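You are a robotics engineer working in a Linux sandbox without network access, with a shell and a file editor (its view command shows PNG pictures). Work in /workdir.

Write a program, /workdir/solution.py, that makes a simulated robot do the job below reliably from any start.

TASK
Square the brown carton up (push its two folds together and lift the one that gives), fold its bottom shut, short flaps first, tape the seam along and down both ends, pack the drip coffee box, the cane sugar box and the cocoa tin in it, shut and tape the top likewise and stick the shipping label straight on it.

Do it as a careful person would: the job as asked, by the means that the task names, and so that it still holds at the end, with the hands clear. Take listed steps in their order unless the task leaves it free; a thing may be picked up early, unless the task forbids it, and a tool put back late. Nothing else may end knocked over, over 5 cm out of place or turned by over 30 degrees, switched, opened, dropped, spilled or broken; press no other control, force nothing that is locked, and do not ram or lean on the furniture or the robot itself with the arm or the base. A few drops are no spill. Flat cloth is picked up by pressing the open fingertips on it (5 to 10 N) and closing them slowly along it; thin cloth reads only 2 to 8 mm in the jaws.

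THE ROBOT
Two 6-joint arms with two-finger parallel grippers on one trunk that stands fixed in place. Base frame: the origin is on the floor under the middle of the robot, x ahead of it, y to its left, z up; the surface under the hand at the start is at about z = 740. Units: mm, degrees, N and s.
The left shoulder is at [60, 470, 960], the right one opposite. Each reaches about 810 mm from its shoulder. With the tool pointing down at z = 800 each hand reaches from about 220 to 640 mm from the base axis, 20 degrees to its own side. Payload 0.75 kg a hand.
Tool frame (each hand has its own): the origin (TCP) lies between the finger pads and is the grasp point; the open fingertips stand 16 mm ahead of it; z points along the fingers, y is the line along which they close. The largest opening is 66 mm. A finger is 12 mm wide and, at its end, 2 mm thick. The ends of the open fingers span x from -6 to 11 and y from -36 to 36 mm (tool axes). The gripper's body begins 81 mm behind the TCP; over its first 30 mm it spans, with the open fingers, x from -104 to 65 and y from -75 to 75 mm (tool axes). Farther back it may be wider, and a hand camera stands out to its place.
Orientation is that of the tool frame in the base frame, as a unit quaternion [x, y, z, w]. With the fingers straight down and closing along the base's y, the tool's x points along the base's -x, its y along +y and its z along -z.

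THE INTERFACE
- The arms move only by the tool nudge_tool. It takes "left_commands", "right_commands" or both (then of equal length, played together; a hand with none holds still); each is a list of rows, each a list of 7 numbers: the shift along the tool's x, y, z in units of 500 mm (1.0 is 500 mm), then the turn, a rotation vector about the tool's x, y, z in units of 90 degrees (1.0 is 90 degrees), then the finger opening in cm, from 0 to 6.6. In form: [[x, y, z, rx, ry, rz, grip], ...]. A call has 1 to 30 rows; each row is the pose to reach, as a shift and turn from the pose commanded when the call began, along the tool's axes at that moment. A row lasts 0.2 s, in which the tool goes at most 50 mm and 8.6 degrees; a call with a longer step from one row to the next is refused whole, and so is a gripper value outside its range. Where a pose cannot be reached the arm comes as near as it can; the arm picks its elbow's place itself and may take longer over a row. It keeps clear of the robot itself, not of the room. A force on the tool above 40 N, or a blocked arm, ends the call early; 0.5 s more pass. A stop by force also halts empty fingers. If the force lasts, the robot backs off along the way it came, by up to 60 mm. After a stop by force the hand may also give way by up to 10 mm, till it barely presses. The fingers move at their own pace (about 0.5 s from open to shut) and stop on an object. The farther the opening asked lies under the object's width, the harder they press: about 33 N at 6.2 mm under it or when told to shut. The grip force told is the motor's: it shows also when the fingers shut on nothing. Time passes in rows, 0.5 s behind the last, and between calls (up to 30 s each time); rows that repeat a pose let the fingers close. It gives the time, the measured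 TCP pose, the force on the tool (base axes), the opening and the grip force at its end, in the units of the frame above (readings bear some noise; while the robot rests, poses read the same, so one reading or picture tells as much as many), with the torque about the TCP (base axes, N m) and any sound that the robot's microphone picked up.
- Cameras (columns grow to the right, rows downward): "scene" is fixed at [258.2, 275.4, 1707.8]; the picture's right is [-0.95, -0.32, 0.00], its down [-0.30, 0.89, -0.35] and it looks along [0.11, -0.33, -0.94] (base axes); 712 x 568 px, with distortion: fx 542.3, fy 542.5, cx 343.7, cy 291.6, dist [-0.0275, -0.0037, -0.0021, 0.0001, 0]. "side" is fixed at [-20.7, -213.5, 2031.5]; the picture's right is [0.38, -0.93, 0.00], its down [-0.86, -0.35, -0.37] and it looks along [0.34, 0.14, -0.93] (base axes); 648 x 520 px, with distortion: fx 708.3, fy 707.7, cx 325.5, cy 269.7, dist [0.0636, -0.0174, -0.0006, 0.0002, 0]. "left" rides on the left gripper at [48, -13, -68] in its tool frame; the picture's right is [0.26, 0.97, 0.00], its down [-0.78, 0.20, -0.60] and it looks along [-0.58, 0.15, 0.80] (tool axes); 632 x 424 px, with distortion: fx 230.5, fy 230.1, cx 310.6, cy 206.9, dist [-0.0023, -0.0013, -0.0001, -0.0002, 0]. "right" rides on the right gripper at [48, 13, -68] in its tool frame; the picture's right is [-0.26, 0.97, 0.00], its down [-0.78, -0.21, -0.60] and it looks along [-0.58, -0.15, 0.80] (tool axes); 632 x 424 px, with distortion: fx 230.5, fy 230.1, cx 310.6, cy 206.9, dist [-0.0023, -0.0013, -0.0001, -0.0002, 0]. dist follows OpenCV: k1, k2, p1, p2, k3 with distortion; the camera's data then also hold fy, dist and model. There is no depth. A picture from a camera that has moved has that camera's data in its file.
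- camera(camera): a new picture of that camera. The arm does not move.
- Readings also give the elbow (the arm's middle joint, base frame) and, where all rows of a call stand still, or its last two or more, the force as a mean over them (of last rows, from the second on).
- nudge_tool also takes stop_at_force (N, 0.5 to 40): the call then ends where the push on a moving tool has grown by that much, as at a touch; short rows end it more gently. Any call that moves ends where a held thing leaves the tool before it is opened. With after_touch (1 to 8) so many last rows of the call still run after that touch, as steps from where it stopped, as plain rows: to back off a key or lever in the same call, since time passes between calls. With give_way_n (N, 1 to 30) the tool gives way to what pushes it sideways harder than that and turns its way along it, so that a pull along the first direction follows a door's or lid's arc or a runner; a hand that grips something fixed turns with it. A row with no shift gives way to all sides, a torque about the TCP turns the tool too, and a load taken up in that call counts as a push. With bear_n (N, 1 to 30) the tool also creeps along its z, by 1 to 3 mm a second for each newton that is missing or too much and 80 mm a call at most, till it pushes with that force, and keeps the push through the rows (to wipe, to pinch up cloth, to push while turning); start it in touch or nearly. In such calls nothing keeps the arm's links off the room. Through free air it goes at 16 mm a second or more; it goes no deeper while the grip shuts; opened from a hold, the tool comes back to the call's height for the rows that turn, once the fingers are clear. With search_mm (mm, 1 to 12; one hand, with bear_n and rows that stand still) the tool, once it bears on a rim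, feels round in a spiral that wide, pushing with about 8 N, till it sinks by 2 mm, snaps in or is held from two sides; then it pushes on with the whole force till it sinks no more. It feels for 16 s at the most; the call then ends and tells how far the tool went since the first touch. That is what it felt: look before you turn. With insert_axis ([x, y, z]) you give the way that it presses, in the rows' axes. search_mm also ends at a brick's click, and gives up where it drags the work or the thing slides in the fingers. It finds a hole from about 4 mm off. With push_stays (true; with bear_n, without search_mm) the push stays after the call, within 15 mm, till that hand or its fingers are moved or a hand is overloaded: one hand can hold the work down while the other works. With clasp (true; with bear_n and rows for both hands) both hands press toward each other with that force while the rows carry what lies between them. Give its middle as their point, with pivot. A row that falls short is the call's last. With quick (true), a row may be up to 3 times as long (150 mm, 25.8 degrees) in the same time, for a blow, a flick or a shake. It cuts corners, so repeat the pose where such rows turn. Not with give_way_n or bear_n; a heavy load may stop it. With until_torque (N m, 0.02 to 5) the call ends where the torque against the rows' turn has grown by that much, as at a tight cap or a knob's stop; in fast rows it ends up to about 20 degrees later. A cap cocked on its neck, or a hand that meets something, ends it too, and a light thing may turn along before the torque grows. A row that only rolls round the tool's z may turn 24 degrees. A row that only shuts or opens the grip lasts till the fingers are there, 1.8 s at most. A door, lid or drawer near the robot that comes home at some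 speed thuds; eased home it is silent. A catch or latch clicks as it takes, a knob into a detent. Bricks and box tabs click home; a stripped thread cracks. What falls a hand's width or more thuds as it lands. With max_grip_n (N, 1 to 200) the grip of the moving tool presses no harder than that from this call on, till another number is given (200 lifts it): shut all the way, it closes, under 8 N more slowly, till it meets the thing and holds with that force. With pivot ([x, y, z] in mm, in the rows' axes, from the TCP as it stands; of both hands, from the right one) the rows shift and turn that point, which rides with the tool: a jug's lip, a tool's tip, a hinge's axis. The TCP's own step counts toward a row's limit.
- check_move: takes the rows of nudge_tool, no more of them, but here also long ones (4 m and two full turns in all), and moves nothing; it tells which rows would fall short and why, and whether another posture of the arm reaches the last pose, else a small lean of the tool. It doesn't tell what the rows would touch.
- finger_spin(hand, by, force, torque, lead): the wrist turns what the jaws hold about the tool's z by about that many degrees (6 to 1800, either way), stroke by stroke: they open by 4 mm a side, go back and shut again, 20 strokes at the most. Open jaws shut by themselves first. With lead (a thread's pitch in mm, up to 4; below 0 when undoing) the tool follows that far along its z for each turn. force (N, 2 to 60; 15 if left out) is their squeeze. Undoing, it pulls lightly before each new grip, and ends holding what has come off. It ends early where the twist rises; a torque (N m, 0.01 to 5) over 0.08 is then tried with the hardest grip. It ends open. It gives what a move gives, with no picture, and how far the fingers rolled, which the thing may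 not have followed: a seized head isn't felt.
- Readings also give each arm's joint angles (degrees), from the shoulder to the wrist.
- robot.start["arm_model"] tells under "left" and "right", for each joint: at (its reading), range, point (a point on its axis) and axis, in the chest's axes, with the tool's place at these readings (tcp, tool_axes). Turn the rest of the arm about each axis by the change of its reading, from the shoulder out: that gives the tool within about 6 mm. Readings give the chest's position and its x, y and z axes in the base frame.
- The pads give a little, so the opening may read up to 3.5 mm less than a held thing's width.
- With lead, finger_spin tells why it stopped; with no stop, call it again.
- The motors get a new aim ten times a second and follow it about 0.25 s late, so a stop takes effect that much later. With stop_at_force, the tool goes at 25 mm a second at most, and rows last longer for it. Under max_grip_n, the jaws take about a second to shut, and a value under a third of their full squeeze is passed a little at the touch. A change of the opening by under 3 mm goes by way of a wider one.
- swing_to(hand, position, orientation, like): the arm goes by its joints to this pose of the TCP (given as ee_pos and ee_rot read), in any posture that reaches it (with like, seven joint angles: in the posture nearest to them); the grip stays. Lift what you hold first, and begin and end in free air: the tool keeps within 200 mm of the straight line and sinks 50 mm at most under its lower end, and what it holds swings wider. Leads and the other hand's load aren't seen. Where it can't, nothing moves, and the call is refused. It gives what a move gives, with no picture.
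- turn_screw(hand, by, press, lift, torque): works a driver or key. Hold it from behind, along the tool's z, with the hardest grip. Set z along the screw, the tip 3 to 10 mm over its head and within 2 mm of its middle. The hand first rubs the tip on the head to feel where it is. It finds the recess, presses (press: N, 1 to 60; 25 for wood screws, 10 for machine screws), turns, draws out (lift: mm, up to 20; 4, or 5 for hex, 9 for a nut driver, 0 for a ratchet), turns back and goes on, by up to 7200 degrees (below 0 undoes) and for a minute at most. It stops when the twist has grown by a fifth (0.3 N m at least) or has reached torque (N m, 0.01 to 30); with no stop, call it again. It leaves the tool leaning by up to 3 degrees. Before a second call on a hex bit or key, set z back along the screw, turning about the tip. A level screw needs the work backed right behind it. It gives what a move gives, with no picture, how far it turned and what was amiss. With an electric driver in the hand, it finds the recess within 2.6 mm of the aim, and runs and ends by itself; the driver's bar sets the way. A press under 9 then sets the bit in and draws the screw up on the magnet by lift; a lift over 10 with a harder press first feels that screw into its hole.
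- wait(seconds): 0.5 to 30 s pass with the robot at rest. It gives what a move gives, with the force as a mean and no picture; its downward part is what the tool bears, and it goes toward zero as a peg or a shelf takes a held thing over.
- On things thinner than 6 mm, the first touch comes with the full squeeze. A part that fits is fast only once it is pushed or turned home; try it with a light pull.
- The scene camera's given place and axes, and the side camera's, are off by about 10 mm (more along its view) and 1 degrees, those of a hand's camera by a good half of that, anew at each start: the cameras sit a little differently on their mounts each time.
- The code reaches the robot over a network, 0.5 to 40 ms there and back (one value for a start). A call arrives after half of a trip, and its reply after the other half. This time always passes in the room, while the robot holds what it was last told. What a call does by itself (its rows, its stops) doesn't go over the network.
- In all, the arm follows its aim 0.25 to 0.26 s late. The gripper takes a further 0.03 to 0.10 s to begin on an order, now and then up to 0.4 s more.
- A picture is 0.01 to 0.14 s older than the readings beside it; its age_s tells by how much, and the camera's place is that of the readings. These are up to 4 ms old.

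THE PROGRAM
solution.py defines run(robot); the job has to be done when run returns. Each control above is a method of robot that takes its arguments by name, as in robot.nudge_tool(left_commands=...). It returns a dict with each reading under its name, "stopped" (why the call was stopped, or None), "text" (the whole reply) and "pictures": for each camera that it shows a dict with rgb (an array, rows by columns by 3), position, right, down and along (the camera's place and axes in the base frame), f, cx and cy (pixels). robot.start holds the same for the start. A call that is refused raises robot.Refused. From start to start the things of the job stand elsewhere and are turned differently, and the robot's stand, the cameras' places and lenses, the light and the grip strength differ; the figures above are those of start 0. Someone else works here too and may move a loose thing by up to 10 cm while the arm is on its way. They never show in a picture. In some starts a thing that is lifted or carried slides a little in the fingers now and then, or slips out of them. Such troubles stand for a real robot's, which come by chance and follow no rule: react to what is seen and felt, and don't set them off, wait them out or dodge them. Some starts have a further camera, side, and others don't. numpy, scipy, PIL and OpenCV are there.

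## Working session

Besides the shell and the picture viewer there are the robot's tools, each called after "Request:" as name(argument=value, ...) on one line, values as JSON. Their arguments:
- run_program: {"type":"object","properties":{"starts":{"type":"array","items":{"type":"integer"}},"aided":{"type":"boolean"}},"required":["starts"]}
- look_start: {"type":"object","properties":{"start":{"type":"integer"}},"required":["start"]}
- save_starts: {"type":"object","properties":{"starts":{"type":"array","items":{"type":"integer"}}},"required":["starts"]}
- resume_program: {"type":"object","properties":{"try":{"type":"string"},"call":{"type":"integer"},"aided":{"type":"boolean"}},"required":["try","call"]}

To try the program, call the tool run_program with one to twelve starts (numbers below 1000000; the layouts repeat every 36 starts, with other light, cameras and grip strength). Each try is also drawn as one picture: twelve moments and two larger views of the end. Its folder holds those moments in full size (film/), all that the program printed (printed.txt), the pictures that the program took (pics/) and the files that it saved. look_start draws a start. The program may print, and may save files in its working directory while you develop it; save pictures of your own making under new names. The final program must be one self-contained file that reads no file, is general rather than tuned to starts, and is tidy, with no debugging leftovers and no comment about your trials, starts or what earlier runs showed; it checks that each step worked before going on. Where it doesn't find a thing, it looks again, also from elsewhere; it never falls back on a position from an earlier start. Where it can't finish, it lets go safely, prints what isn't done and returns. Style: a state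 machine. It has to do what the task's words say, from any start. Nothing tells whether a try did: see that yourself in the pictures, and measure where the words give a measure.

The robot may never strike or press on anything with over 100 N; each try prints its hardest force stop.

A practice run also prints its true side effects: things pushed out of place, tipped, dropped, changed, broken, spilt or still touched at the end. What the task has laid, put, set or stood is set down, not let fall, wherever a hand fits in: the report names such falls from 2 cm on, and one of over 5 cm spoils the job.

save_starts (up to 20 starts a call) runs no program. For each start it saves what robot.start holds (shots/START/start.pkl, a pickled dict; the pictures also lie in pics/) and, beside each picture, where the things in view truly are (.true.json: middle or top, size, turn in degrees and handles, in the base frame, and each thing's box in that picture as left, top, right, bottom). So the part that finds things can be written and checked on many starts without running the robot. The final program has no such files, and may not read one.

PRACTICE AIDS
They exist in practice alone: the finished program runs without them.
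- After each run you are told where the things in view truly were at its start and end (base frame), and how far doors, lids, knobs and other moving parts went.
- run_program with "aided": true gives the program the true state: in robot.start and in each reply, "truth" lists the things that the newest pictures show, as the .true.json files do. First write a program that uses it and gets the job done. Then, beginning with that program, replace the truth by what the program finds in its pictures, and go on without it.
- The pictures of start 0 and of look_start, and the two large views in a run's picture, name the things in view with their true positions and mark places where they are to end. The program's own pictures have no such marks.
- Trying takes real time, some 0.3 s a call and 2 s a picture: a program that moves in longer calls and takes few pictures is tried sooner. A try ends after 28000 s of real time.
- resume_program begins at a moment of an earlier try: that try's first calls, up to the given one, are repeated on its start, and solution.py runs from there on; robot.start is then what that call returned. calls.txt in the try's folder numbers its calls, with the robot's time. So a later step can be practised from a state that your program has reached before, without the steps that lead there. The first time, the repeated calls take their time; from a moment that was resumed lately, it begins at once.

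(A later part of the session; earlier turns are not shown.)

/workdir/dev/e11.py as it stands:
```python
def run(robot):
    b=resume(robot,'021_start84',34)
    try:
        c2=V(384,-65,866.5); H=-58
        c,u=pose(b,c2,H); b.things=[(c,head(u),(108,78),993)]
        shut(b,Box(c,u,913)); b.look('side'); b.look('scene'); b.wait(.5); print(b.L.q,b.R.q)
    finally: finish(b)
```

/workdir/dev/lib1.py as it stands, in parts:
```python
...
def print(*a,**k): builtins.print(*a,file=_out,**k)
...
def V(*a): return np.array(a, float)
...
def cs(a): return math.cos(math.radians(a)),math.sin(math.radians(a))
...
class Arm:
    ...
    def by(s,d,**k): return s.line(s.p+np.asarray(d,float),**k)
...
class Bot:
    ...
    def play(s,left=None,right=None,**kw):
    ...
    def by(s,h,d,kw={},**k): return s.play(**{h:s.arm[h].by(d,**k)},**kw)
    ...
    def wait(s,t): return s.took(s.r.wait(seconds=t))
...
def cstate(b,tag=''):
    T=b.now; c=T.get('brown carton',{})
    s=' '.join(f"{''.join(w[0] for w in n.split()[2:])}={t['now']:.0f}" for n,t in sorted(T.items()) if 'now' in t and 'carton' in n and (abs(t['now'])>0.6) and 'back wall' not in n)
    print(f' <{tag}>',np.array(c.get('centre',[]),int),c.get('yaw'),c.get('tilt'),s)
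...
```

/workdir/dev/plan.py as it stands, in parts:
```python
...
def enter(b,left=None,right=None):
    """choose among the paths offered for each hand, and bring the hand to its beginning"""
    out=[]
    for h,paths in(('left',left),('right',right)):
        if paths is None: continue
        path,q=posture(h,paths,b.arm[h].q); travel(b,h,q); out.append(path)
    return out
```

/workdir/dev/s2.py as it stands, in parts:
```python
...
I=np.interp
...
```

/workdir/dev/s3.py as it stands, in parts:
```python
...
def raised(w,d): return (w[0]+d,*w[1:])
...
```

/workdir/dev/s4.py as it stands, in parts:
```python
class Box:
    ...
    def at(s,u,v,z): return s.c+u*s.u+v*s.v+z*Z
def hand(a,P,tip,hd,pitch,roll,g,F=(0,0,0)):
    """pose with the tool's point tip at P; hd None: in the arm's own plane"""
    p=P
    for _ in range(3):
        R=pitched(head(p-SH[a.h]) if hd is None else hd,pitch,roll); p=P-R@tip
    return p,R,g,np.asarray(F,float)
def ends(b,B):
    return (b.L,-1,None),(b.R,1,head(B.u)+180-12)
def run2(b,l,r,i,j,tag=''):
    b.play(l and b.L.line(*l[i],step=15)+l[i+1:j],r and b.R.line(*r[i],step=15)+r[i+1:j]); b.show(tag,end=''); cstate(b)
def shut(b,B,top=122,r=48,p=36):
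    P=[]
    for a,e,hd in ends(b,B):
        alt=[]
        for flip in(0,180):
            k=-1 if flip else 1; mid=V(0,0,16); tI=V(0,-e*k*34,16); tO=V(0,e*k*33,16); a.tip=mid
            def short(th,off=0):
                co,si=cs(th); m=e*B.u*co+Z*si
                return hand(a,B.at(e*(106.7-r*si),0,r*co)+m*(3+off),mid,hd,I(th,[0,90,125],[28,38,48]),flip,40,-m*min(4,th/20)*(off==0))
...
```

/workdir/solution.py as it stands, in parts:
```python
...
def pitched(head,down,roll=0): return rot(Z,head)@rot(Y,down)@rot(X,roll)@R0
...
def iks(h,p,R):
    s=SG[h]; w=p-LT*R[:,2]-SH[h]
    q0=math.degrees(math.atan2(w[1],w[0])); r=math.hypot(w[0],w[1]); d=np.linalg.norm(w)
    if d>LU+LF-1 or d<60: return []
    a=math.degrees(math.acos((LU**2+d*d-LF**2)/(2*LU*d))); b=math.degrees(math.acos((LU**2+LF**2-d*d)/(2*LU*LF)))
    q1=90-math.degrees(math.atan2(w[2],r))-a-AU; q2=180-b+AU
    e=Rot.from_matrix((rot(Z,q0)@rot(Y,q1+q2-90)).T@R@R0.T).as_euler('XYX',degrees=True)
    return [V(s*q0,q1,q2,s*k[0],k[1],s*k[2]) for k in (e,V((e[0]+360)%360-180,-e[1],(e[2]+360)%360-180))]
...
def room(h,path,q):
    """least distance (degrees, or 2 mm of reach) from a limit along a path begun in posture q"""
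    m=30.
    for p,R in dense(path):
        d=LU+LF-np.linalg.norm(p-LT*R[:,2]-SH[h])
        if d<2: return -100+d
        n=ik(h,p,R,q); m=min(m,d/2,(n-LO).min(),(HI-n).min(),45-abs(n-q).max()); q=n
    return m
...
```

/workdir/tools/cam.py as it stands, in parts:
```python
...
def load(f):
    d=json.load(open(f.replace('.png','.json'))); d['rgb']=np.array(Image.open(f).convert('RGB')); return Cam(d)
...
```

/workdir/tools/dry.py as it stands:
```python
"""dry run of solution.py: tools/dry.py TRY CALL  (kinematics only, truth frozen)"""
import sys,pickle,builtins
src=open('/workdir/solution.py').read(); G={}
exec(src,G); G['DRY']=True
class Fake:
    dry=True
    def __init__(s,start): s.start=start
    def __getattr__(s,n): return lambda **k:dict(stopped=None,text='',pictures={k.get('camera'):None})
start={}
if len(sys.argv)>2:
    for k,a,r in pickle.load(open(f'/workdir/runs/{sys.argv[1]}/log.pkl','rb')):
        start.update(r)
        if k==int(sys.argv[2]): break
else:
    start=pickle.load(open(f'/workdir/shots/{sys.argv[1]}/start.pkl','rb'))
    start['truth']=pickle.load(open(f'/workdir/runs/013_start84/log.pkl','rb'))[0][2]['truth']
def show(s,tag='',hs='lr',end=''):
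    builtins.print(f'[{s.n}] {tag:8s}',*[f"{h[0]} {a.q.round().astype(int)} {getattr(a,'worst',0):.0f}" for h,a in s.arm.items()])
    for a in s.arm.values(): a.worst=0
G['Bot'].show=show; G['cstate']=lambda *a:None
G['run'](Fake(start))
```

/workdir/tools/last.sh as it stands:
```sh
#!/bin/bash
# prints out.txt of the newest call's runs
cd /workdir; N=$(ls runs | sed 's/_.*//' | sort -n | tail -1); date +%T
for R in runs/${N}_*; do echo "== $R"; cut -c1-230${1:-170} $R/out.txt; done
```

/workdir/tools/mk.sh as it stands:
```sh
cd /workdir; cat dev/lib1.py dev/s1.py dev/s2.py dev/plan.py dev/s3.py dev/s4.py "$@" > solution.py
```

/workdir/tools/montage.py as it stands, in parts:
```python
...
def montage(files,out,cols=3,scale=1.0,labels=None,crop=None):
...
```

```bash
cd /workdir; cat tools/montage.py; ls runs/023_start84/film runs/023_start84/pics | head -50
```

```text
import sys
from PIL import Image, ImageDraw
def montage(files,out,cols=3,scale=1.0,labels=None,crop=None):
    ims=[Image.open(f).convert('RGB') if isinstance(f,str) else f for f in files]
    if crop: ims=[i.crop(crop) for i in ims]
    w=int(max(i.width for i in ims)*scale); h=int(max(i.height for i in ims)*scale)
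    rows=(len(ims)+cols-1)//cols
    M=Image.new('RGB',(w*cols,h*rows))
    for k,i in enumerate(ims):
        i=i.resize((int(i.width*scale),int(i.height*scale)),Image.LANCZOS)
        d=ImageDraw.Draw(i); t=labels[k] if labels else (files[k][-32:] if isinstance(files[k],str) else str(k))
        d.rectangle((0,0,6*len(t)+4,12),fill=(0,0,0)); d.text((2,0),t,fill=(255,255,0))
        M.paste(i,((k%cols)*w,(k//cols)*h))
    M.save(out)
if __name__=='__main__':
    montage(sys.argv[4:],sys.argv[1],int(sys.argv[2]),float(sys.argv[3]))
runs/023_start84/film:
00_51s.png
01_55s.png
02_61s.png
03_66s.png
04_76s.png
05_82s.png
06_87s.png
07_94s.png
08_100s.png
09_106s.png
10_106s.png
11_108s.png

runs/023_start84/pics:
047_scene.json
047_scene.png
049_side.json
049_side.png
074_side.json
074_side.png
087_side.json
087_side.png
088_scene.json
088_scene.png
```

View /workdir/runs/023_start84/film.png

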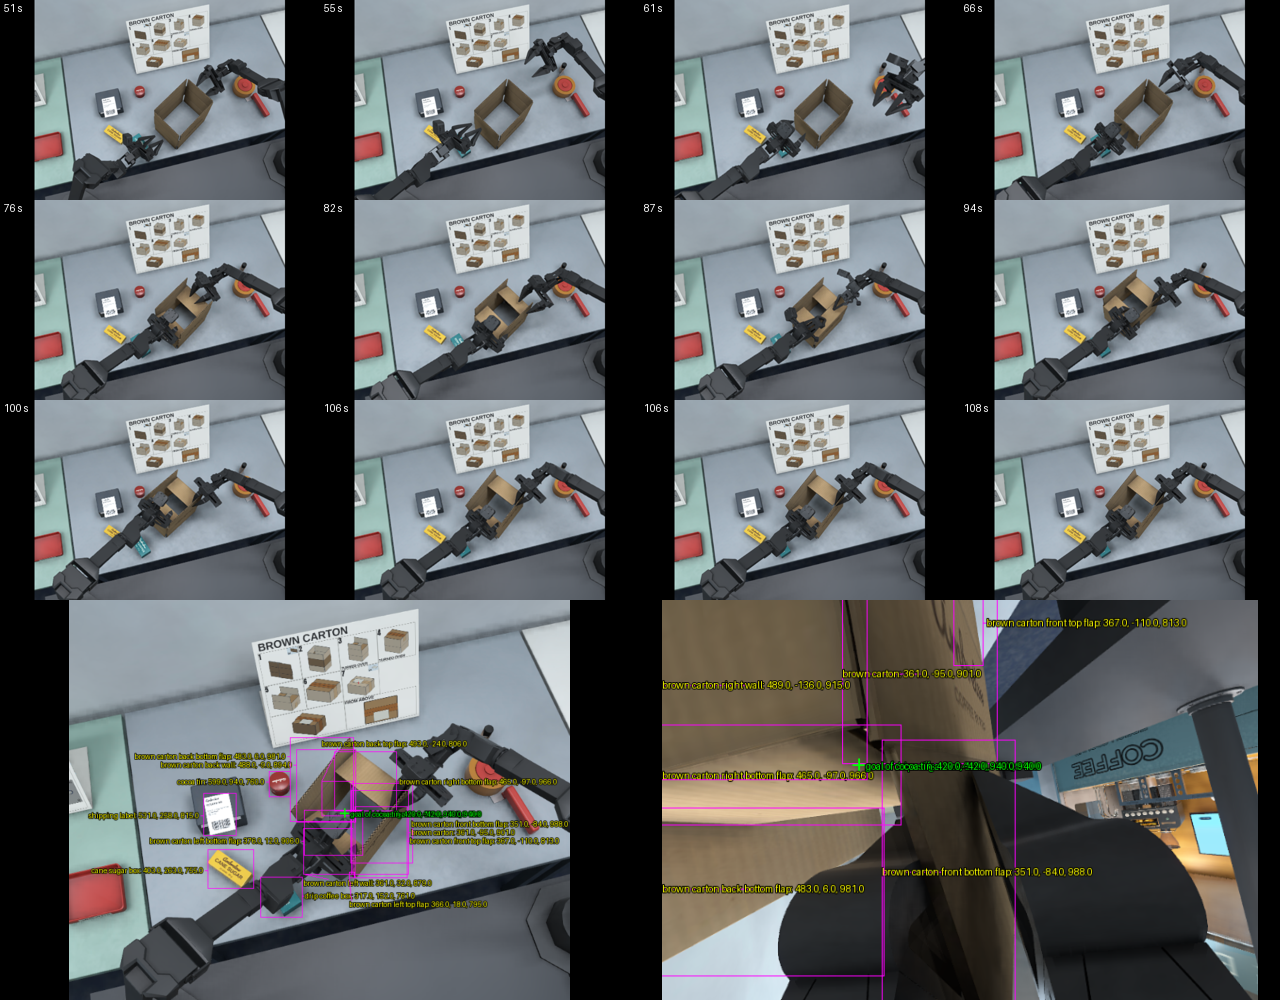

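```bash
cd /workdir
python3 - <<'E'
s=open('dev/s4.py').read()
i=s.index('def shut(')
s=s[:i]+'''def shut(b,B,top=114,r=48,p=36):
    P=[]
    for a,e,hd in ends(b,B):
        alt=[]
        for flip in(0,180):
            k=-1 if flip else 1; mid=V(0,0,16); a.tip=mid
            def short(th,off=0):
                co,si=cs(th); m=e*B.u*co+Z*si
                return hand(a,B.at(e*(106.7-r*si),0,r*co)+m*(3+off),mid,hd,I(th,[0,90,114],[28,40,48]),flip,40,-m*min(4,th/20)*(off==0))
            def inner(u,v,z,ro,f=0): return hand(a,B.at(e*u,-e*v,z),V(0,-k*34,16),hd,p,flip+ro,66,-f*Z)
            def outer(u,v,z,ro,g,F): return hand(a,B.at(e*u,-e*v,z),V(0,k*g/2,16),hd,p,flip+ro,g,F)
            w=[raised(short(0,35),70*Z),short(0,35),short(0,3)]+[short(t) for t in np.linspace(5,top,14)]      #0..16
            w+=[short(t,1) for t in(105,90,75,60)]+[hand(a,B.at(e*140,0,50),mid,hd,p,flip,66)]                #17..21
            w+=[inner(140,25,50,10),inner(58,25,45,10),inner(58,25,20,10),inner(58,25,-6,15,2)]               #22..25
            w+=[inner(58,25,-6,x,2) for x in np.linspace(21,78,11)]                                           #26..36
            O=(w[-1][0]+w[-1][1]@V(0,k*33,16)-B.c); ou,ov,oz=e*O@B.u,76.7+e*O@B.v,O[2]-3.5; th0=math.degrees(math.atan2(ov,oz)); r0=math.hypot(ov,oz)
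            for th in np.linspace(th0,87,13)[1:]:                                                             #37..48
                co,si=cs(th); f=lambda x,y:I(th,[th0,87],[x,y]); rr=f(r0,50 if e>0 else 45); m=-e*B.v*co+Z*si
                w.append(outer(f(ou,28),76.7-rr*si,3.5+rr*co,I(th,[th0,62,87],[78,30,-12] if e>0 else [78,10,0]),f(66,44 if e>0 else 66),-m*f(2,4)))
            if e>0: w+=[outer(28,I(g,[0,44],[35,27]),5,-12,g,-9*Z) for g in(44,33,22,11,0)]                   #49..53
            else: w.append((*w[-1][:3],-10*Z))
            alt.append(w)
        P.append(alt)
    l,r=enter(b,*P)
    for i,j,t in((0,1,''),(1,2,''),(2,3,'at'),(3,17,'short')): run2(b,l,r,i,j,t)
    b.wait(4)
    for i,j,t in((17,21,'back'),(21,22,''),(22,23,''),(23,24,'over'),(24,26,'down'),(26,31,'roll'),(31,37,'roll')): run2(b,l,r,i,j,t)
    for i,j in((37,41),(41,45),(45,49),(49,54)): run2(b,None,r,i,j,'near')
    for i,j in((37,41),(41,45),(45,50)): run2(b,l,None,i,j,'far')
    b.play(right=b.R.by(70*Z+30*B.u,F=(0,0,0))); b.show('hold',end=''); cstate(b)
'''
open('dev/s4.py','w').write(s)
E
tools/mk.sh dev/e11.py; python3 tools/dry.py 021_start84 34 | cut -c1-200 | tail -16
```

```text
[43] back     l [ 59  15 109   0   2   0] 425 r [  24   27   89   58   72 -110] 470
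[44]          l [ 59   1 124   0   2   0] 388 r [  15   28   83   55   82 -110] 491
[45]          l [ 52   1 123   0   3 -10] 341 r [  14   18   99   55   79 -105] 478
[46] over     l [ 53  15 105   0   7 -10] 416 r [  25   15  104   59   70 -101] 434
[47] down     l [ 53  20 107   0  -1 -15] 413 r [  26   20  107   62   65 -104] 416
[48] roll     l [ 54  20 104   0   2 -44] 417 r [ 27  20 104  62  66 -72] 419
[49] roll     l [ 56  20 102   0   4 -78] 425 r [ 27  22  99  61  67 -35] 439
[50] near     l [ 56  20 102   0   4 -78] 0 r [ 28  26  92  60  68 -74] 461
[51] near     l [ 56  20 102   0   4 -78] 0 r [ 28  27  91  60  68 -99] 464
[52] near     l [ 56  20 102   0   4 -78] 0 r [  28   27   93   61   67 -123] 463
[53] near     l [ 56  20 102   0   4 -78] 0 r [  28   23  102   62   65 -127] 457
[54] far      l [ 58  21 101   0   4 -30] 430 r [  28   23  102   62   65 -127] 0
[55] far      l [ 59  22 100   0   4  -6] 435 r [  28   23  102   62   65 -127] 0
[56] far      l [ 59  23 101   0   2   0] 433 r [  28   23  102   62   65 -127] 0
[57] hold     l [ 59  23 101   0   2   0] 0 r [  24   17   96   57   74 -118] 449
[ 59.   23.1 100.6  -0.    2.2   0. ] [  24.2   16.9   95.6   57.2   73.7 -118.3]
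```

Request:
resume_program(try="021_start84", call=34, aided=true)

```text
start 84: the program ran to its end; ended at 102 s after 30 calls; force stops 0; side effects: mo carton back bottom is still touched; mo carton front bottom is still touched; picture: runs/024_start84/film.png
truly, at the start (base frame, mm): drip coffee box middle [317.0, 152.0, 761.0], turned -160.0 degrees; brown carton inside top [388.0, -47.0, 818.0], turned -90.0 degrees; cane sugar box middle [403.0, 263.0, 755.0], turned -139.0 degrees; cocoa tin middle [599.0, 94.0, 760.0], turned 92.0 degrees; shipping label middle [531.0, 258.0, 815.0], turned -90.0 degrees; brown carton back bottom flap middle [344.0, -197.0, 751.0], turned to 0.0 degrees (shut 90.0, open 0.0); brown carton front bottom flap middle [344.0, -47.0, 742.0], turned to 0.0 degrees (shut 90.0, open 0.0); brown carton left bottom flap middle [348.0, -17.0, 748.0], turned to 0.0 degrees (shut 90.0, open 0.0); brown carton back wall middle [433.0, -197.0, 751.0], turned to 178.0 degrees (shut 90.0, open 0.0); brown carton left wall middle [433.0, -17.0, 748.0], turned to 2.0 degrees (shut 90.0, open 0.0); brown carton back top flap middle [522.0, -197.0, 751.0], turned to 0.0 degrees (shut 90.0, open 0.0); brown carton front top flap middle [522.0, -47.0, 742.0], turned to 0.0 degrees (shut 90.0, open 0.0); brown carton left top flap middle [518.0, -17.0, 748.0], turned to 0.0 degrees (shut 90.0, open 0.0); label feeder middle [564.0, 258.0, 777.0], turned -90.0 degrees; red tape gun middle [457.0, -458.0, 769.0], turned 10.0 degrees
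truly, at the end (base frame, mm): brown carton middle [307.0, -116.0, 862.0], turned -58.0 degrees; drip coffee box middle [317.0, 152.0, 761.0], turned -160.0 degrees; brown carton inside top [372.0, -76.0, 909.0], turned -58.0 degrees; cane sugar box middle [403.0, 263.0, 755.0], turned -139.0 degrees; cocoa tin middle [599.0, 94.0, 760.0], turned 92.0 degrees; shipping label middle [531.0, 258.0, 815.0], turned -90.0 degrees; brown carton left bottom flap middle [336.0, -21.0, 911.0], turned to 90.0 degrees (shut 90.0, open 0.0); brown carton back bottom flap middle [408.0, -61.0, 918.0], turned to 87.1 degrees (shut 90.0, open 0.0); brown carton front bottom flap middle [339.0, -96.0, 914.0], turned to 90.3 degrees (shut 90.0, open 0.0); brown carton left wall middle [318.0, 13.0, 864.0], turned to 87.4 degrees (shut 90.0, open 0.0); brown carton right bottom flap middle [411.0, -136.0, 911.0], turned to 90.0 degrees (shut 90.0, open 0.0); brown carton back wall middle [441.0, -40.0, 866.0], turned to 92.6 degrees (shut 90.0, open 0.0); brown carton right wall middle [431.0, -169.0, 864.0], turned to 87.4 degrees (shut 90.0, open 0.0); brown carton left top flap middle [320.0, 14.0, 779.0], turned to 0.0 degrees (shut 90.0, open 0.0); brown carton back top flap middle [445.0, -38.0, 778.0], turned to -2.7 degrees (shut 90.0, open 0.0); brown carton right top flap middle [432.0, -168.0, 779.0], turned to -0.0 degrees (shut 90.0, open 0.0)
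truly, parts that move: brown carton back bottom flap turns from 90 (shut) to 0 (open) degrees: 0 at the start, 0 to 87.1 on the way, 87.1 at the end; brown carton front bottom flap turns from 90 (shut) to 0 (open) degrees: 0 at the start, 0 to 90.3 on the way, 90.3 at the end; brown carton left bottom flap turns from 90 (shut) to 0 (open) degrees: 0 at the start, 0 to 127.7 on the way, 90 at the end; brown carton back wall turns from 90 (shut) to 0 (open) degrees: 178 at the start, 91.9 to 178 on the way, 92.6 at the end; brown carton left wall turns from 90 (shut) to 0 (open) degrees: 2 at the start, 2 to 88.1 on the way, 87.4 at the end; brown carton back top flap turns from 90 (shut) to 0 (open) degrees: 0 at the start, -2.7 to 5.2 on the way, -2.7 at the end; brown carton front top flap turns from 90 (shut) to 0 (open) degrees: 0 at the start, -1.7 to 18.5 on the way, 18.5 at the end; brown carton left top flap turns from 90 (shut) to 0 (open) degrees: 0 at the start, 0 to 0 on the way, 0 at the end
```

```bash
cd /workdir; tools/last.sh | grep -v LIMIT | tail -n +6
```

```text
[44] at l [320.3  30.1 961.5] e[-4.3 -1.2  0.5] F[-2  2  0] r [ 440.  -161.2  963.5] e[-0.4  0.9  2.5] F[ 5  1 -1] <> [ 316 -104  866] -58.0 90 lw=88 rw=88
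[45] short l [348.  -17.1 900. ] e[-2.8 -4.6  3.8] F[0 0 7] r [ 425.4 -121.   910. ] e[11.2 -2.7 13.7] F[ 0 -5 17] <> [ 320 -106  866] -58.0 90 fbf=4 lbf=128 lw=87 rbf=103 rw=87
[47] back l [345.1  -8.6 940.5] e[-2.9 -0.7  0.1] F[ 3 -4 -1] r [ 418.  -123.4  945.6] e[ 0.9 -0.4  5.2] F[ 0  0 -2] <> [ 318 -104  866] -58.0 90 fbf=1 lbf=85 lw=88 rbf=59 rw=88
[48]  l [307.8  54.4 961.9] e[-2.7 -0.3 -1.1] F[ 3 -3 -1] r [ 455.2 -185.2  964.9] e[0.7 0.3 1.9] F[-5 -1  0] <> [ 318 -104  866] -58.0 90 fbf=1 lbf=85 lw=88 rbf=59 rw=88
[49]  l [360.5  86.1 969.1] e[0.  0.7 1.4] F[-2  2  0] r [ 400.6 -205.1  970.3] e[0.3 0.8 2.5] F[4 2 0] <> [ 318 -104  866] -58.0 90 btf=1 fbf=1 lbf=85 lw=88 rbf=59 rw=88
[50] over l [402.7  15.7 962.7] e[-0.3  1.1 -0.1] F[-3  5  0] r [ 357.8 -135.5  964.5] e[-0.3  0.1  1.8] F[ 5  1 -2] <> [ 318 -104  866] -58.0 90 btf=1 fbf=1 lbf=85 lw=88 rbf=59 rw=88
[51] down l [403.3  11.4 919.9] e[-0.2 -1.3  5.8] F[ 0  0 10] r [ 357.5 -132.9  915.3] e[-0.7  0.9  1.2] F[ 0 -1  5] <> [ 318 -104  866] -58.0 90 btf=1 fbf=1 lbf=111 lw=88 rbf=102 rw=88
[52] roll l [407.7   0.2 934.6] e[ 5.5 -0.3  8.5] F[-1  2  8] r [ 357.2 -121.5  926.1] e[-6.   1.4  0. ] F[-6 -4  4] <> [320 -94 866] -62.0 90 bbf=17 btf=4 fbf=10 ftf=-2 lbf=104 lw=88 rbf=101 rw=88
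[53] roll l [411.2  -3.5 939.7] e[20.2 11.5  5.8] F[0 7 6] r [ 365.9 -109.2  929.6] e[-11.9   2.6  -4.3] F[-8 -7  2] <> [325 -83 866] -66.0 90 bbf=40 fbf=33 ftf=-2 lbf=102 lw=87 rbf=100 rw=87
[54] near l [411.   -4.3 939.8] e[20.  10.7  5.9] F[-1  7  6] r [389.5 -93.9 933.3] e[-7.6  4.6  1.4] F[-7 -4  4] <> [326 -84 866] -66.0 90 bbf=40 btf=5 fbf=43 lbf=102 lw=87 rbf=88 rw=87
[55] near l [410.7  -7.  943. ] e[19.7  8.   9.1] F[3 4 6] r [395.9 -91.9 926.9] e[-3.   1.6 -1.2] F[-4 -3  6] <> [ 330 -100  866] -59.0 90 bbf=34 fbf=69 lbf=99 lw=87 rbf=88 rw=87
[56] near l [407.7  -9.  942.9] e[16.8  6.   9. ] F[0 4 6] r [391.4 -92.4 929.5] e[-2.   1.3  6.7] F[3 1 5] <> [ 328 -103  866] -58.0 90 bbf=35 fbf=79 ftf=3 lbf=99 lw=87 rbf=88 rw=87
[57] near l [402.4 -12.7 942.3] e[11.4  2.3  8.4] F[0 2 6] r [ 365.6 -107.1  918.6] e[-1.3  0.3  0.6] F[4 2 8] <> [ 322 -106  866] -58.0 90 bbf=35 fbf=90 ftf=7 lbf=99 lw=87 rbf=90 rw=87
[58] far l [377.6 -34.2 941.5] e[7.4 0.8 8.5] F[0 5 6] r [ 364.5 -108.4  917. ] e[-2.4 -0.9 -1. ] F[3 1 5] <> [ 309 -114  863] -58.0 89 bbf=36 fbf=90 ftf=17 lbf=90 lw=87 rbf=90 rw=87
[59] far l [379.4 -41.8 946.6] e[13.   1.  17.2] F[ 4  1 14] r [ 364.2 -108.6  916.7] e[-2.7 -1.2 -1.3] F[2 0 6] <> [ 307 -116  862] -58.0 89 bbf=40 fbf=90 ftf=18 lbf=90 lw=87 rbf=90 rw=87
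[60] far l [377.5 -41.2 930.6] e[10.5  0.9 11.7] F[ 1 -1 19] r [ 363.9 -108.4  916.2] e[-3.  -1.  -1.8] F[3 1 5] <> [ 307 -116  862] -58.0 89 bbf=84 fbf=90 ftf=18 lbf=90 lw=87 rbf=90 rw=87
[61] hold l [377.2 -41.2 930.2] e[10.1  0.9 11.3] F[ 2 -1 20] r [ 383.1 -133.7  990.8] e[ 0.7 -0.5  2.8] F[ 0  0 -2] <> [ 307 -116  862] -58.0 89 bbf=86 btf=-3 fbf=90 ftf=18 lbf=90 lw=87 rbf=90 rw=87
[ 59.1  23.1 100.6  -0.    2.3   0. ] [  24.4   15.9   97.1   57.6   72.5 -118.1]
calls 64 t 101.9
```

```bash
cd /workdir
cat dev/e4.py | head -60; ls view | head -80; ls runs; python3 - <<'E'
import json
t=json.load(open('/workdir/shots/12/pics/'+[f for f in __import__('os').listdir('/workdir/shots/12/pics') if f.endswith('scene.true.json')][0]))
for x in (t['things'] if isinstance(t,dict) else t):
    if 'gun' in x['name'] or 'label' in x['name'] or 'tape' in x['name']: print(x)
E
```

```text
def carton(b):
    T=b.truth(); w=T['brown carton left wall']; return w['now']
def setz(b,h,z,n=4):
    for i in range(n):
        d=z-b.pose(h)[0][2]
        if abs(d)<.6: break
        b.go(h,b.cmd[h][0]+V(0,0,d+np.sign(d)*1.0))
def geom(b):
    T=b.truth(); p=V(*T['brown carton back wall']['pivot']); q=V(*T['brown carton left wall']['pivot'])
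    return p, q+unit(q-p)*150
def trial(b,name,RL,RR,zs,lift,fmax=27):
    pr,pl=geom(b)
    tl=RL@V(2.5,0,16); tr=RR@V(2.5,0,16)
    for h,p,R in(('left',V(pl[0],pl[1]+22,790)-tl,RL),('right',V(pr[0],pr[1]-22,790)-tr,RR)):
        b.grip[h]=0
        if b.pose(h)[0][2]>900: b.swing(h,p,R)
        else: b.go(h,p,R,0)
    both(b,*[b.line(h,b.cmd[h][0]+V(0,0,-22),g=0,n=3) for h in SH])
    z0={}
    for h in SH: touch(b,h,-Z,40); z0[h]=b.pose(h)[0][2]
    c0={h:b.cmd[h][0].copy() for h in SH}
    for zl,zr in zs:
        pr,pl=geom(b)
        for h,z in(('left',zl),('right',zr)):
            if z: setz(b,h,z0[h]+z)
        both(b,b.line('left',V(c0['left'][0],pl[1]-tl[1]+2,b.cmd['left'][0][2]),step=8),b.line('right',V(c0['right'][0],pr[1]-tr[1]+2,b.cmd['right'][0][2]),step=8))
        zc=[b.pose(h)[0][2]-z0[h] for h in SH]
        for k in range(8):
            f=-b.force('right')[1]
            if f>fmax-2: break
            d=min(18,(fmax-f)*2)
            r=both(b,b.line('left',b.cmd['left'][0]+V(0,-d*.7,0),n=3),b.line('right',b.cmd['right'][0]+V(0,d,0),n=3))
            if r['stopped'] or carton(b)>5: break
        a=[carton(b)]; f=b.force('right')[1]; gap=(b.pose('left')[0]+tl-b.pose('right')[0]-tr)[1]
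        for k in range(3):
            b.go(lift,b.cmd[lift][0]+V(0,0,15),step=6); a.append(carton(b))
        c=b.truth().get('brown carton',{})
        print(name,(zl,zr),'zc',np.array(zc),'F %.0f gap %.0f'%(f,gap),'angles',a,'tilt',c.get('tilt'),'F',b.force('right'))
        if a[-1]>6: return True
        b.go(lift,b.cmd[lift][0]+V(0,0,-40),step=12)
        pr,pl=geom(b)
        both(b,b.line('left',V(c0['left'][0],pl[1]+25-tl[1],b.cmd['left'][0][2]),step=15),b.line('right',V(c0['right'][0],pr[1]-25-tr[1],b.cmd['right'][0][2]),step=15))
        both(b,*[b.line(h,V(*b.cmd[h][0][:2],c0[h][2]),n=2) for h in SH])
    both(b,*[b.line(h,b.cmd[h][0]+V(0,0,40)) for h in SH])
def onward(b):
    for k in range(14):
        th=carton(b); co,si=cs(th+5)
        b.go('right',b.cmd['right'][0]+V(0,si,co)*22+(V(0,-8,0) if -b.force('right')[1]>12 else 0),step=8); b.show('',['right']); cstate(b)
        if th>100: break
    b.look('scene'); b.look('side')
    b.go('right',b.cmd['right'][0]+V(0,-120,0),step=10); cstate(b); b.took(b.r.wait(seconds=3)); cstate(b)
def expA(b,v):
    if v==0:
        ok=trial(b,'c0',pitched(-90,77,0),pitched(90,75,0),[(0,3),(0,5),(0,7)],'right') or trial(b,'c0L',pitched(-90,77,0),pitched(90,75,0),[(0,5),(0,0)],'left')
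    if v==1:
        ok=trial(b,'c90',pitched(-90,50,-90),pitched(90,50,90),[(0,4),(0,6),(0,8)],'right',32) or trial(b,'c90L',pitched(-90,50,-90),pitched(90,50,90),[(0,6)],'left',32)
    if v==2:
        ok=trial(b,'vert0',pitched(-90,86,0),pitched(90,86,0),[(0,0)],'right',33) or trial(b,'vert0L',pitched(-90,86,0),pitched(90,86,0),[(0,0)],'left',33) or trial(b,'vert90',pitched(-90,90,-90),pitched(90,90,90),[(0,0)],'right',33) or trial(b,'vert90L',pitched(-90,84,-90),pitched(90,84,90),[(0,0)],'left',33)
    if ok: onward(b)
def pick(b):
a.png
b.png
m.png
003_start0
004_start0
005_start0
005_start12
006_start0
006_start12
007_start0
007_start12
007_start120
007_start36
007_start48
007_start84
008_start0
008_start12
008_start48
008_start84
009_start12
009_start120
009_start48
009_start84
010_start12
010_start48
011_start12
011_start48
011_start84
012_start12
012_start48
013_start12
013_start120
013_start48
013_start84
014_start84
015_start84
016_start84
017_start84
018_start84
019_start84
020_start84
021_start84
022_start84
023_start84
024_start84
{'name': 'shipping label', 'centre': [531.0, 258.0, 815.0], 'size': [64.0, 100.0, 0.0], 'yaw': -90.0, 'tilt': 0, 'foot_top_z': [814.0, 816.0], 'box': [153, 216, 197, 278]}
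{'name': 'label feeder', 'centre': [564.0, 258.0, 777.0], 'size': [120.0, 118.0, 75.0], 'yaw': -90.0, 'tilt': 0, 'foot_top_z': [740.0, 815.0], 'box': [142, 191, 224, 270]}
```

```bash
cd /workdir; sed -n 60,109p dev/e4.py; ls runs/008_start84/pics runs/008_start0/pics runs/009_start120/pics runs/009_start84/pics| grep png; python3 - <<'E'
import pickle
L=pickle.load(open('/workdir/runs/024_start84/log.pkl','rb'))
seen={}
for k,a,r in L:
    t=r.get('truth') or []
    for x in (t['things'] if isinstance(t,dict) else t): seen[x['name']]=x
for n,x in seen.items():
    if 'gun' in n or 'tape' in n or 'inside' in n: print(x)
print(list(seen))
E
```

```text
def pick(b):
    b.look('right')
    g=b.truth()['red tape gun']; G=rot(Z,g['yaw']); H=V(*g['handles'][0])+G@V(15,0,0)
    R=pitched(g['yaw'],45)
    b.swing('right',H+V(0,0,80),R)
    b.go('right',H+V(0,0,35),g=45); reach(b,'right',H+V(0,0,35),R,n=1)
    b.go('right',H+V(0,0,0),step=15); reach(b,'right',H,R,2,1)
    b.play({'right':b.line('right',g=0,n=5)})
    tipp=H+G@V(230,0,-25); path=[]; p0=b.cmd['right'][0]
    for a in range(5,91,5):
        A=rot(G@Y,a); path.append((tipp+A@(p0-tipp)+V(0,0,a*.3),pitched(g['yaw'],45+a/2),0))
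    b.play({'right':path})
def gun(b):
    p,R=b.pose('right')
    if 'red tape gun' in b.truth():
        pg,Rg=gun_true(b,R@np.column_stack([Z,Y,-X])); b.gin=(R.T@(pg-p),R.T@Rg)
    return p+R@b.gin[0],R@b.gin[1]
def gunto(b,p,phi,n=1,yaw=0,**kw):
    co,si=cs(phi); gx=V(0,co,-si); gy=V(0,si,co); G=rot(Z,yaw)@np.column_stack([gx,gy,np.cross(gx,gy)])
    for i in range(n):
        pg,Rg=gun(b); c,Rc=b.cmd['right']; A=G@Rg.T
        b.go('right',p+A@(c-pg),A@Rc,**kw)
def gshow(b,tag=''):
    pg,Rg=gun(b)
    print(tag,'roller',pg,'phi %.0f'%math.degrees(math.atan2(-Rg[2,0],Rg[1,0])),'axis',np.round(Rg[:,2]*100),'F',b.force('right'),[n for n in b.truth() if 'tape' in n and 'gun' not in n],b.last.get('sound',''))
def camto(b,h,target,R,dist):
    ax=V(-.58,.15*(1 if h=='left' else -1),.8); ax=unit(ax+V(.35,0,.2)); c=V(48,-13*(1 if h=='left' else -1),-68)
    p=target-R@(c+ax*dist)
    try: b.swing(h,p,R)
    except Exception as e: print('refused',str(e)[:60]); return
    b.look(h)
def expB(b,v):
    pick(b); b.go('right',V(420,-330,1060),pitched(0,90)); b.look('right')
    gunto(b,V(430,-150,900),70,2); gshow(b)
    pg=gun(b)[0]
    camto(b,'left',pg,pitched(-90,5,180),135)
    camto(b,'left',pg,pitched(-130,10,180),135)
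    camto(b,'left',pg,pitched(-60,10,180),135)
    b.swing('left',V(310,-20,830),pitched(-70,55,180)); b.go('left',V(310,-45,757),step=15)
    for phi,x in((95,430),(122,430),(55,430)):
        gunto(b,V(x,-170,800),phi,2); gshow(b,phi)
        touch(b,'right',-Z,70,f=6)
        b.go('right',b.cmd['right'][0]+V(0,0,-12),step=4); b.took(b.r.wait(seconds=1.5)); gshow(b,'press'); b.look('left')
        b.go('right',b.cmd['right'][0]+V(0,-110,0),step=8); gshow(b); b.look('left')
        b.go('right',b.cmd['right'][0]+V(0,0,60),step=10); gshow(b); b.look('left')
    b.look('side')
def run(robot):
    b=Bot(robot); s=start_no()
    try: (expB if s%36==0 else expA)(b,s//36)
    finally: finish(b)
000_left.png
000_right.png
000_scene.png
000_side.png
001_right.png
012_right.png
017_left.png
020_left.png
030_left.png
033_left.png
035_left.png
042_left.png
045_left.png
047_left.png
054_left.png
057_left.png
059_left.png
060_side.png
000_left.png
000_right.png
000_scene.png
000_side.png
000_left.png
000_right.png
000_scene.png
000_side.png
012_right.png
024_right.png
039_left.png
051_right.png
052_side.png
000_left.png
000_right.png
000_scene.png
000_side.png
011_left.png
016_left.png
030_right.png
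031_side.png
{'name': 'brown carton inside', 'top': [372.0, -76.0, 909.0], 'size': [198.0, 138.0], 'yaw': -58.0}
{'name': 'red tape gun', 'centre': [457.0, -458.0, 769.0], 'size': [307.0, 125.0, 58.0], 'yaw': 10.0, 'tilt': 0, 'foot_top_z': [740.0, 798.0], 'handles': [[368.0, -491.0, 769.0]]}
['drip coffee box', 'brown carton inside', 'cane sugar box', 'cocoa tin', 'shipping label', 'brown carton left wall', 'brown carton left bottom flap', 'brown carton left top flap', 'brown carton front bottom flap', 'brown carton front top flap', 'label feeder', 'brown carton back bottom flap', 'brown carton back wall', 'brown carton back top flap', 'leaflet', 'red tape gun', 'brown carton right wall', 'brown carton right top flap', 'brown carton right bottom flap', 'brown carton']
```

```bash
cd /workdir; d=runs/008_start0/pics; python3 tools/montage.py view/m.png 2 1.0 $d/001_right.png $d/017_left.png $d/020_left.png $d/033_left.png; grep -n "def gun_true" -A14 dev/lib0.py
```

```text
128:def gun_true(b,guess):
129-    """roller centre and axes of the gun from the truth"""
130-    g=b.truth()['red tape gun']; c=V(*g['centre']); h=V(*g['handles'][0])
131-    def res(x):
132-        R=Rot.from_rotvec(x).as_matrix()@guess
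133-        return np.r_[c+R@V(-93.3,-17.2,0)-h,(math.degrees(math.acos(abs(R[2,2])))-g['tilt'])*1.5,x*8]
134-    R=Rot.from_rotvec(least_squares(res,np.zeros(3)).x).as_matrix()@guess
135-    return c+R@V(141.5,-50.5,0),R
```

View /workdir/view/m.png

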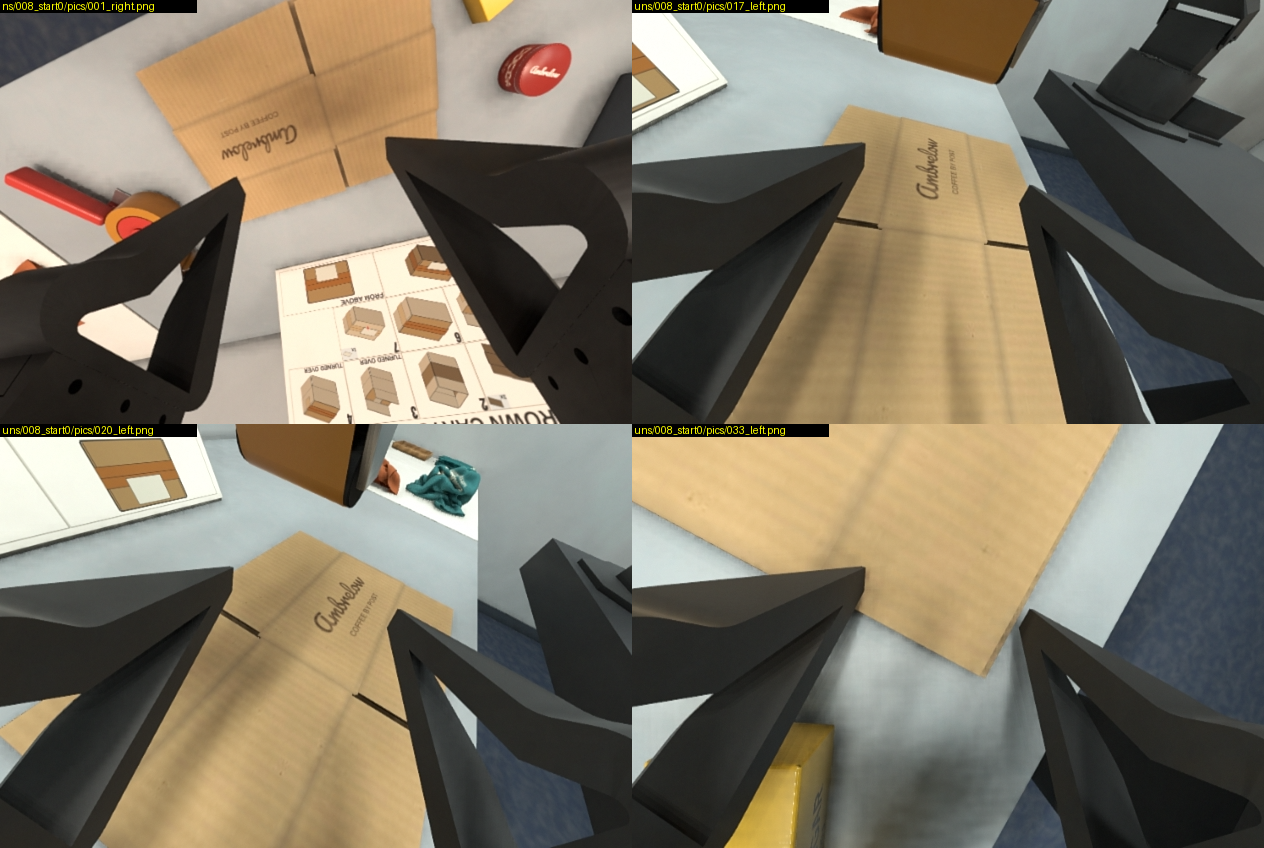

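```bash
cd /workdir; cat tools/cam.py; python3 - <<'E'
import sys; sys.path.insert(0,'tools')
from PIL import Image
import json,glob
ims=[]
for s in (0,5,8,13,20,27):
    for c in('side','scene'):
        f=glob.glob(f'shots/{s}/pics/*{c}.true.json')
        if not f: continue
        t=json.load(open(f[0])); t=t['things'] if isinstance(t,dict) else t
        g=[x for x in t if x['name']=='red tape gun']
        if not g: continue
        l,tp,r,b=g[0]['box']; cx,cy=(l+r)//2,(tp+b)//2
        ims.append(Image.open(f[0].replace('.true.json','.png')).crop((cx-105,cy-105,cx+105,cy+105)))
from montage import montage
montage(ims[:6],'view/m.png',3,2.0)
E
```

```text
exec(open('/workdir/dev/lib0.py').read())
from PIL import Image
from scipy.optimize import least_squares
class Cam:
    def __init__(s,d):
        s.p=V(*d['position']); M=np.column_stack([d['right'],d['down'],d['along']]); u,_,vt=np.linalg.svd(M); s.R=u@vt
        s.K=np.array([[d['f'],0,d['cx']],[0,d['fy'],d['cy']],[0,0,1.]]); s.dist=V(*d['dist']); s.rgb=d.get('rgb')
    def moved(s,x):
        import copy; c=copy.copy(s); c.p=s.p+x[:3]; c.R=Rot.from_rotvec(np.radians(x[3:])).as_matrix()@s.R; return c
    def proj(s,P):
        Q=(np.asarray(P,float)-s.p)@s.R; z=np.maximum(Q[...,2],1e-3); x=Q[...,0]/z; y=Q[...,1]/z; r=np.minimum(x*x+y*y,4); k=s.dist
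        f=1+k[0]*r+k[1]*r*r
        return np.stack([s.K[0,0]*(x*f+2*k[2]*x*y+k[3]*(r+2*x*x))+s.K[0,2], s.K[1,1]*(y*f+k[2]*(r+2*y*y)+2*k[3]*x*y)+s.K[1,2]],-1)
    def ray(s,uv):
        n=cv2.undistortPoints(np.asarray(uv,float).reshape(-1,1,2),s.K,s.dist).reshape(-1,2)
        return np.c_[n,np.ones(len(n))]@s.R.T
    def onz(s,uv,z):
        d=s.ray(uv); return s.p+d*((z-s.p[2])/d[:,2])[:,None]
    def ortho(s,o,ex,ey,w,h,res=1.):
        u,v=np.meshgrid((np.arange(int(w/res))*res-w/2),(np.arange(int(h/res))*res-h/2))
        P=o+u[...,None]*ex+v[...,None]*ey; m=s.proj(P).astype(np.float32)
        return cv2.remap(s.rgb,m[...,0],m[...,1],cv2.INTER_CUBIC)
def load(f):
    d=json.load(open(f.replace('.png','.json'))); d['rgb']=np.array(Image.open(f).convert('RGB')); return Cam(d)
def corners(t):
    s=V(*t['size'])/2; R=rot(Z,t['yaw'])
    return V(*t['centre'])+np.array([[a,b,c] for a in(-1,1) for b in(-1,1) for c in(-1,1)])*s@R.T
def grid(im,res,step=20):
    im=im.copy(); h,w=im.shape[:2]
    for k in range(-30,31):
        x=int(w/2+k*step/res); y=int(h/2+k*step/res)
        for yy in range(-30,31):
            cv2.circle(im,(x,int(h/2+yy*step/res)),2 if k and yy else 3,(0,0,255),-1)
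        cv2.putText(im,str(k*step),(x-10,12),0,.4,(255,0,0)); cv2.putText(im,str(k*step),(0,y+4),0,.4,(255,0,0))
    return im
```

View /workdir/view/m.png

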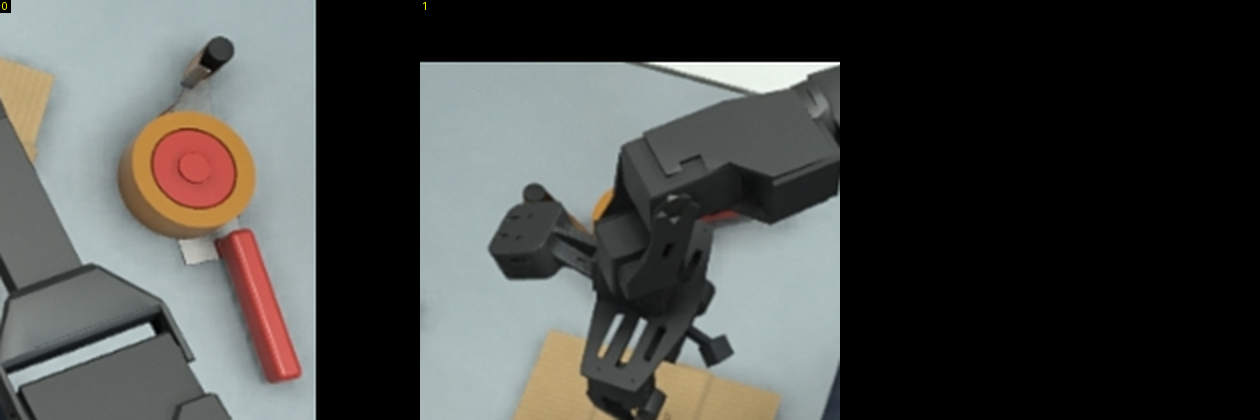

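```bash
cd /workdir; cat tools/layout.py; cat > dev/s5.py <<'E'
GRIP=V(-215,33,0)
def gunaxes(t,psi):
    co,si=cs(psi); gx=-t*co-Z*si; gy=-t*si+Z*co; return np.column_stack([gx,gy,np.cross(gx,gy)])
def seam_path(B,down=55):
    """roller centre, lean, outward normal"""
    t=-B.u; e=108.5; r=12; P=[]
    at=lambda s,h:B.c+t*s+Z*(h+5.2)
    for h in np.linspace(-down,0,6): P.append((at(-e-r,h),118,-t))
    for a in(22,45,68): co,si=cs(a); P.append((at(-e-r*co,r*si),118,-t*co+Z*si))
    for s in np.linspace(-e,e,19): P.append((at(s,r),I(s,[-e,-60,e-10],[118,110,42]),Z))
    for a in(22,45,68): co,si=cs(a); P.append((at(e+r*si,r*co),42,t*si+Z*co))
    for h in np.linspace(0,-down,6): P.append((at(e+r,h),42,t))
    return P
def held(p,G,gin): return p+G@gin[0],G@gin[1]
E
sed -i 's#dev/s4.py#dev/s4.py dev/s5.py#' tools/mk.sh; tools/mk.sh dev/e11.py; cat > /tmp/a.py <<'E'
exec(open('/workdir/solution.py').read())
for c,H in((V(385,-60,0),-58),(V(400,-120,0),-58),(V(420,-60,0),-45),(V(400,-100,0),-75),(V(380,-150,0),-45)):
  for flip in(0,180):
    out=[]
    for be in(40,50,60,70,80,90):
        ms=[]
        for rim in(913,838):
            B=Box(c,V(*cs(H),0),rim); gin=(GRIP,pitched(0,be,flip))
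            path=[held(p,gunaxes(-B.u,psi),gin) for p,psi,n in seam_path(B)]
            ms.append(max([room('right',path,q) for q in iks('right',*path[0])]+[-999]))
        out.append('%d:%4.0f/%4.0f'%(be,*ms))
    print(c,H,flip,*out)
E
python3 /tmp/a.py
```

```text
import json,glob,numpy as np,cv2,math
def things(s):
    T={}
    for f in glob.glob(f'/workdir/shots/{s}/pics/*.true.json'):
        d=json.load(open(f))
        for t in (d['things'] if isinstance(d,dict) else d): T.setdefault(t['name'],t)
    return T
if __name__=='__main__':
    k=.24; W,H=int(1300*k),int(700*k); im=np.full((H*6,W*6,3),255,np.uint8)
    for s in range(36):
        T=things(s); o=np.array([(s%6)*W,(s//6)*H])
        px=lambda p:(o+np.array([(550-p[1])*k,(830-p[0])*k])).astype(int)
        def rect(c,yaw,a,b,col,th=1):
            u=np.array([math.cos(math.radians(yaw)),math.sin(math.radians(yaw))]); v=np.array([-u[1],u[0]]); c=np.array(c[:2])
            cv2.polylines(im,[np.array([px(c+u*i*a/2+v*j*b/2) for i,j in((-1,-1),(1,-1),(1,1),(-1,1))])],True,col,th); return u
        cv2.rectangle(im,tuple(o),tuple(o+[W,H]),(200,200,200))
        for x in(200,400,600): cv2.line(im,tuple(px((x,550))),tuple(px((x,-750))),(230,230,230))
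        for y in(-400,-200,0,200): cv2.line(im,tuple(px((130,y))),tuple(px((830,y))),(230,230,230) if y else (160,160,160))
        w=T['brown carton inside']; yaw=w['yaw']; u=np.array([math.cos(math.radians(yaw)),math.sin(math.radians(yaw))]); c=np.array(w['top'][:2])+44*np.array([-u[1],u[0]])
        rect(c+75*u,yaw,360,251,(40,110,170),2)
        for n,col in(('drip coffee box',(130,130,0)),('cane sugar box',(0,190,220)),('cocoa tin',(0,0,220)),('label feeder',(0,0,0)),('red tape gun',(0,0,160))):
            if n in T: t=T[n]; rect(t['centre'],t['yaw'],*t['size'][:2],col,2)
        for n,t in T.items():
            if 'carton' not in n and n not in('drip coffee box','cane sugar box','cocoa tin','label feeder','red tape gun','shipping label') and 'size' in t and 'centre' in t: rect(t['centre'],t['yaw'],*t['size'][:2],(0,160,0))
        cv2.putText(im,str(s),tuple(o+[3,14]),0,.5,(0,0,0))
    cv2.imwrite('/workdir/view/m.png',im)
[385. -60.   0.] -58 0 40:-114/-104 50:-101/-119 60:-108/ -98 70: -73/-107 80:-100/ -94 90: -86/ -80
[385. -60.   0.] -58 180 40:-114/-104 50:-101/-119 60:-108/ -98 70: -13/ -10 80:   7/  19 90:  28/  21
[ 400. -120.    0.] -58 0 40:-101/-106 50:-100/ -55 60: -53/ -70 70: -70/-102 80: -95/ -89 90: -80/ -73
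[ 400. -120.    0.] -58 180 40:-101/-106 50:-100/  10 60:  16/  -5 70:  -8/ -25 80:  -7/  23 90:  26/  30
[420. -60.   0.] -45 0 40:-108/ -36 50: -37/ -48 60: -48/ -60 70: -60/ -97 80: -89/ -80 90: -70/ -61
[420. -60.   0.] -45 180 40:-108/   2 50:   7/  18 60:  24/  15 70:  11/ -44 80: -17/  23 90:  27/  30
[ 400. -100.    0.] -75 0 40:-119/-113 50:-114/-111 60:-107/-108 70: -99/-104 80:-103/-102 90:   1/   0
[ 400. -100.    0.] -75 180 40:-119/-113 50:-114/-111 60:-107/-108 70: -99/-104 80:-103/   2 90:   9/  10
[ 380. -150.    0.] -45 0 40: -45/ -55 50: -53/ -64 60: -62/ -74 70: -73/ -93 80: -85/ -77 90: -68/ -60
[ 380. -150.    0.] -45 180 40:  30/  30 50:  30/  24 60:  23/   1 70:   0/ -29 80: -18/  21 90:  23/  30
```

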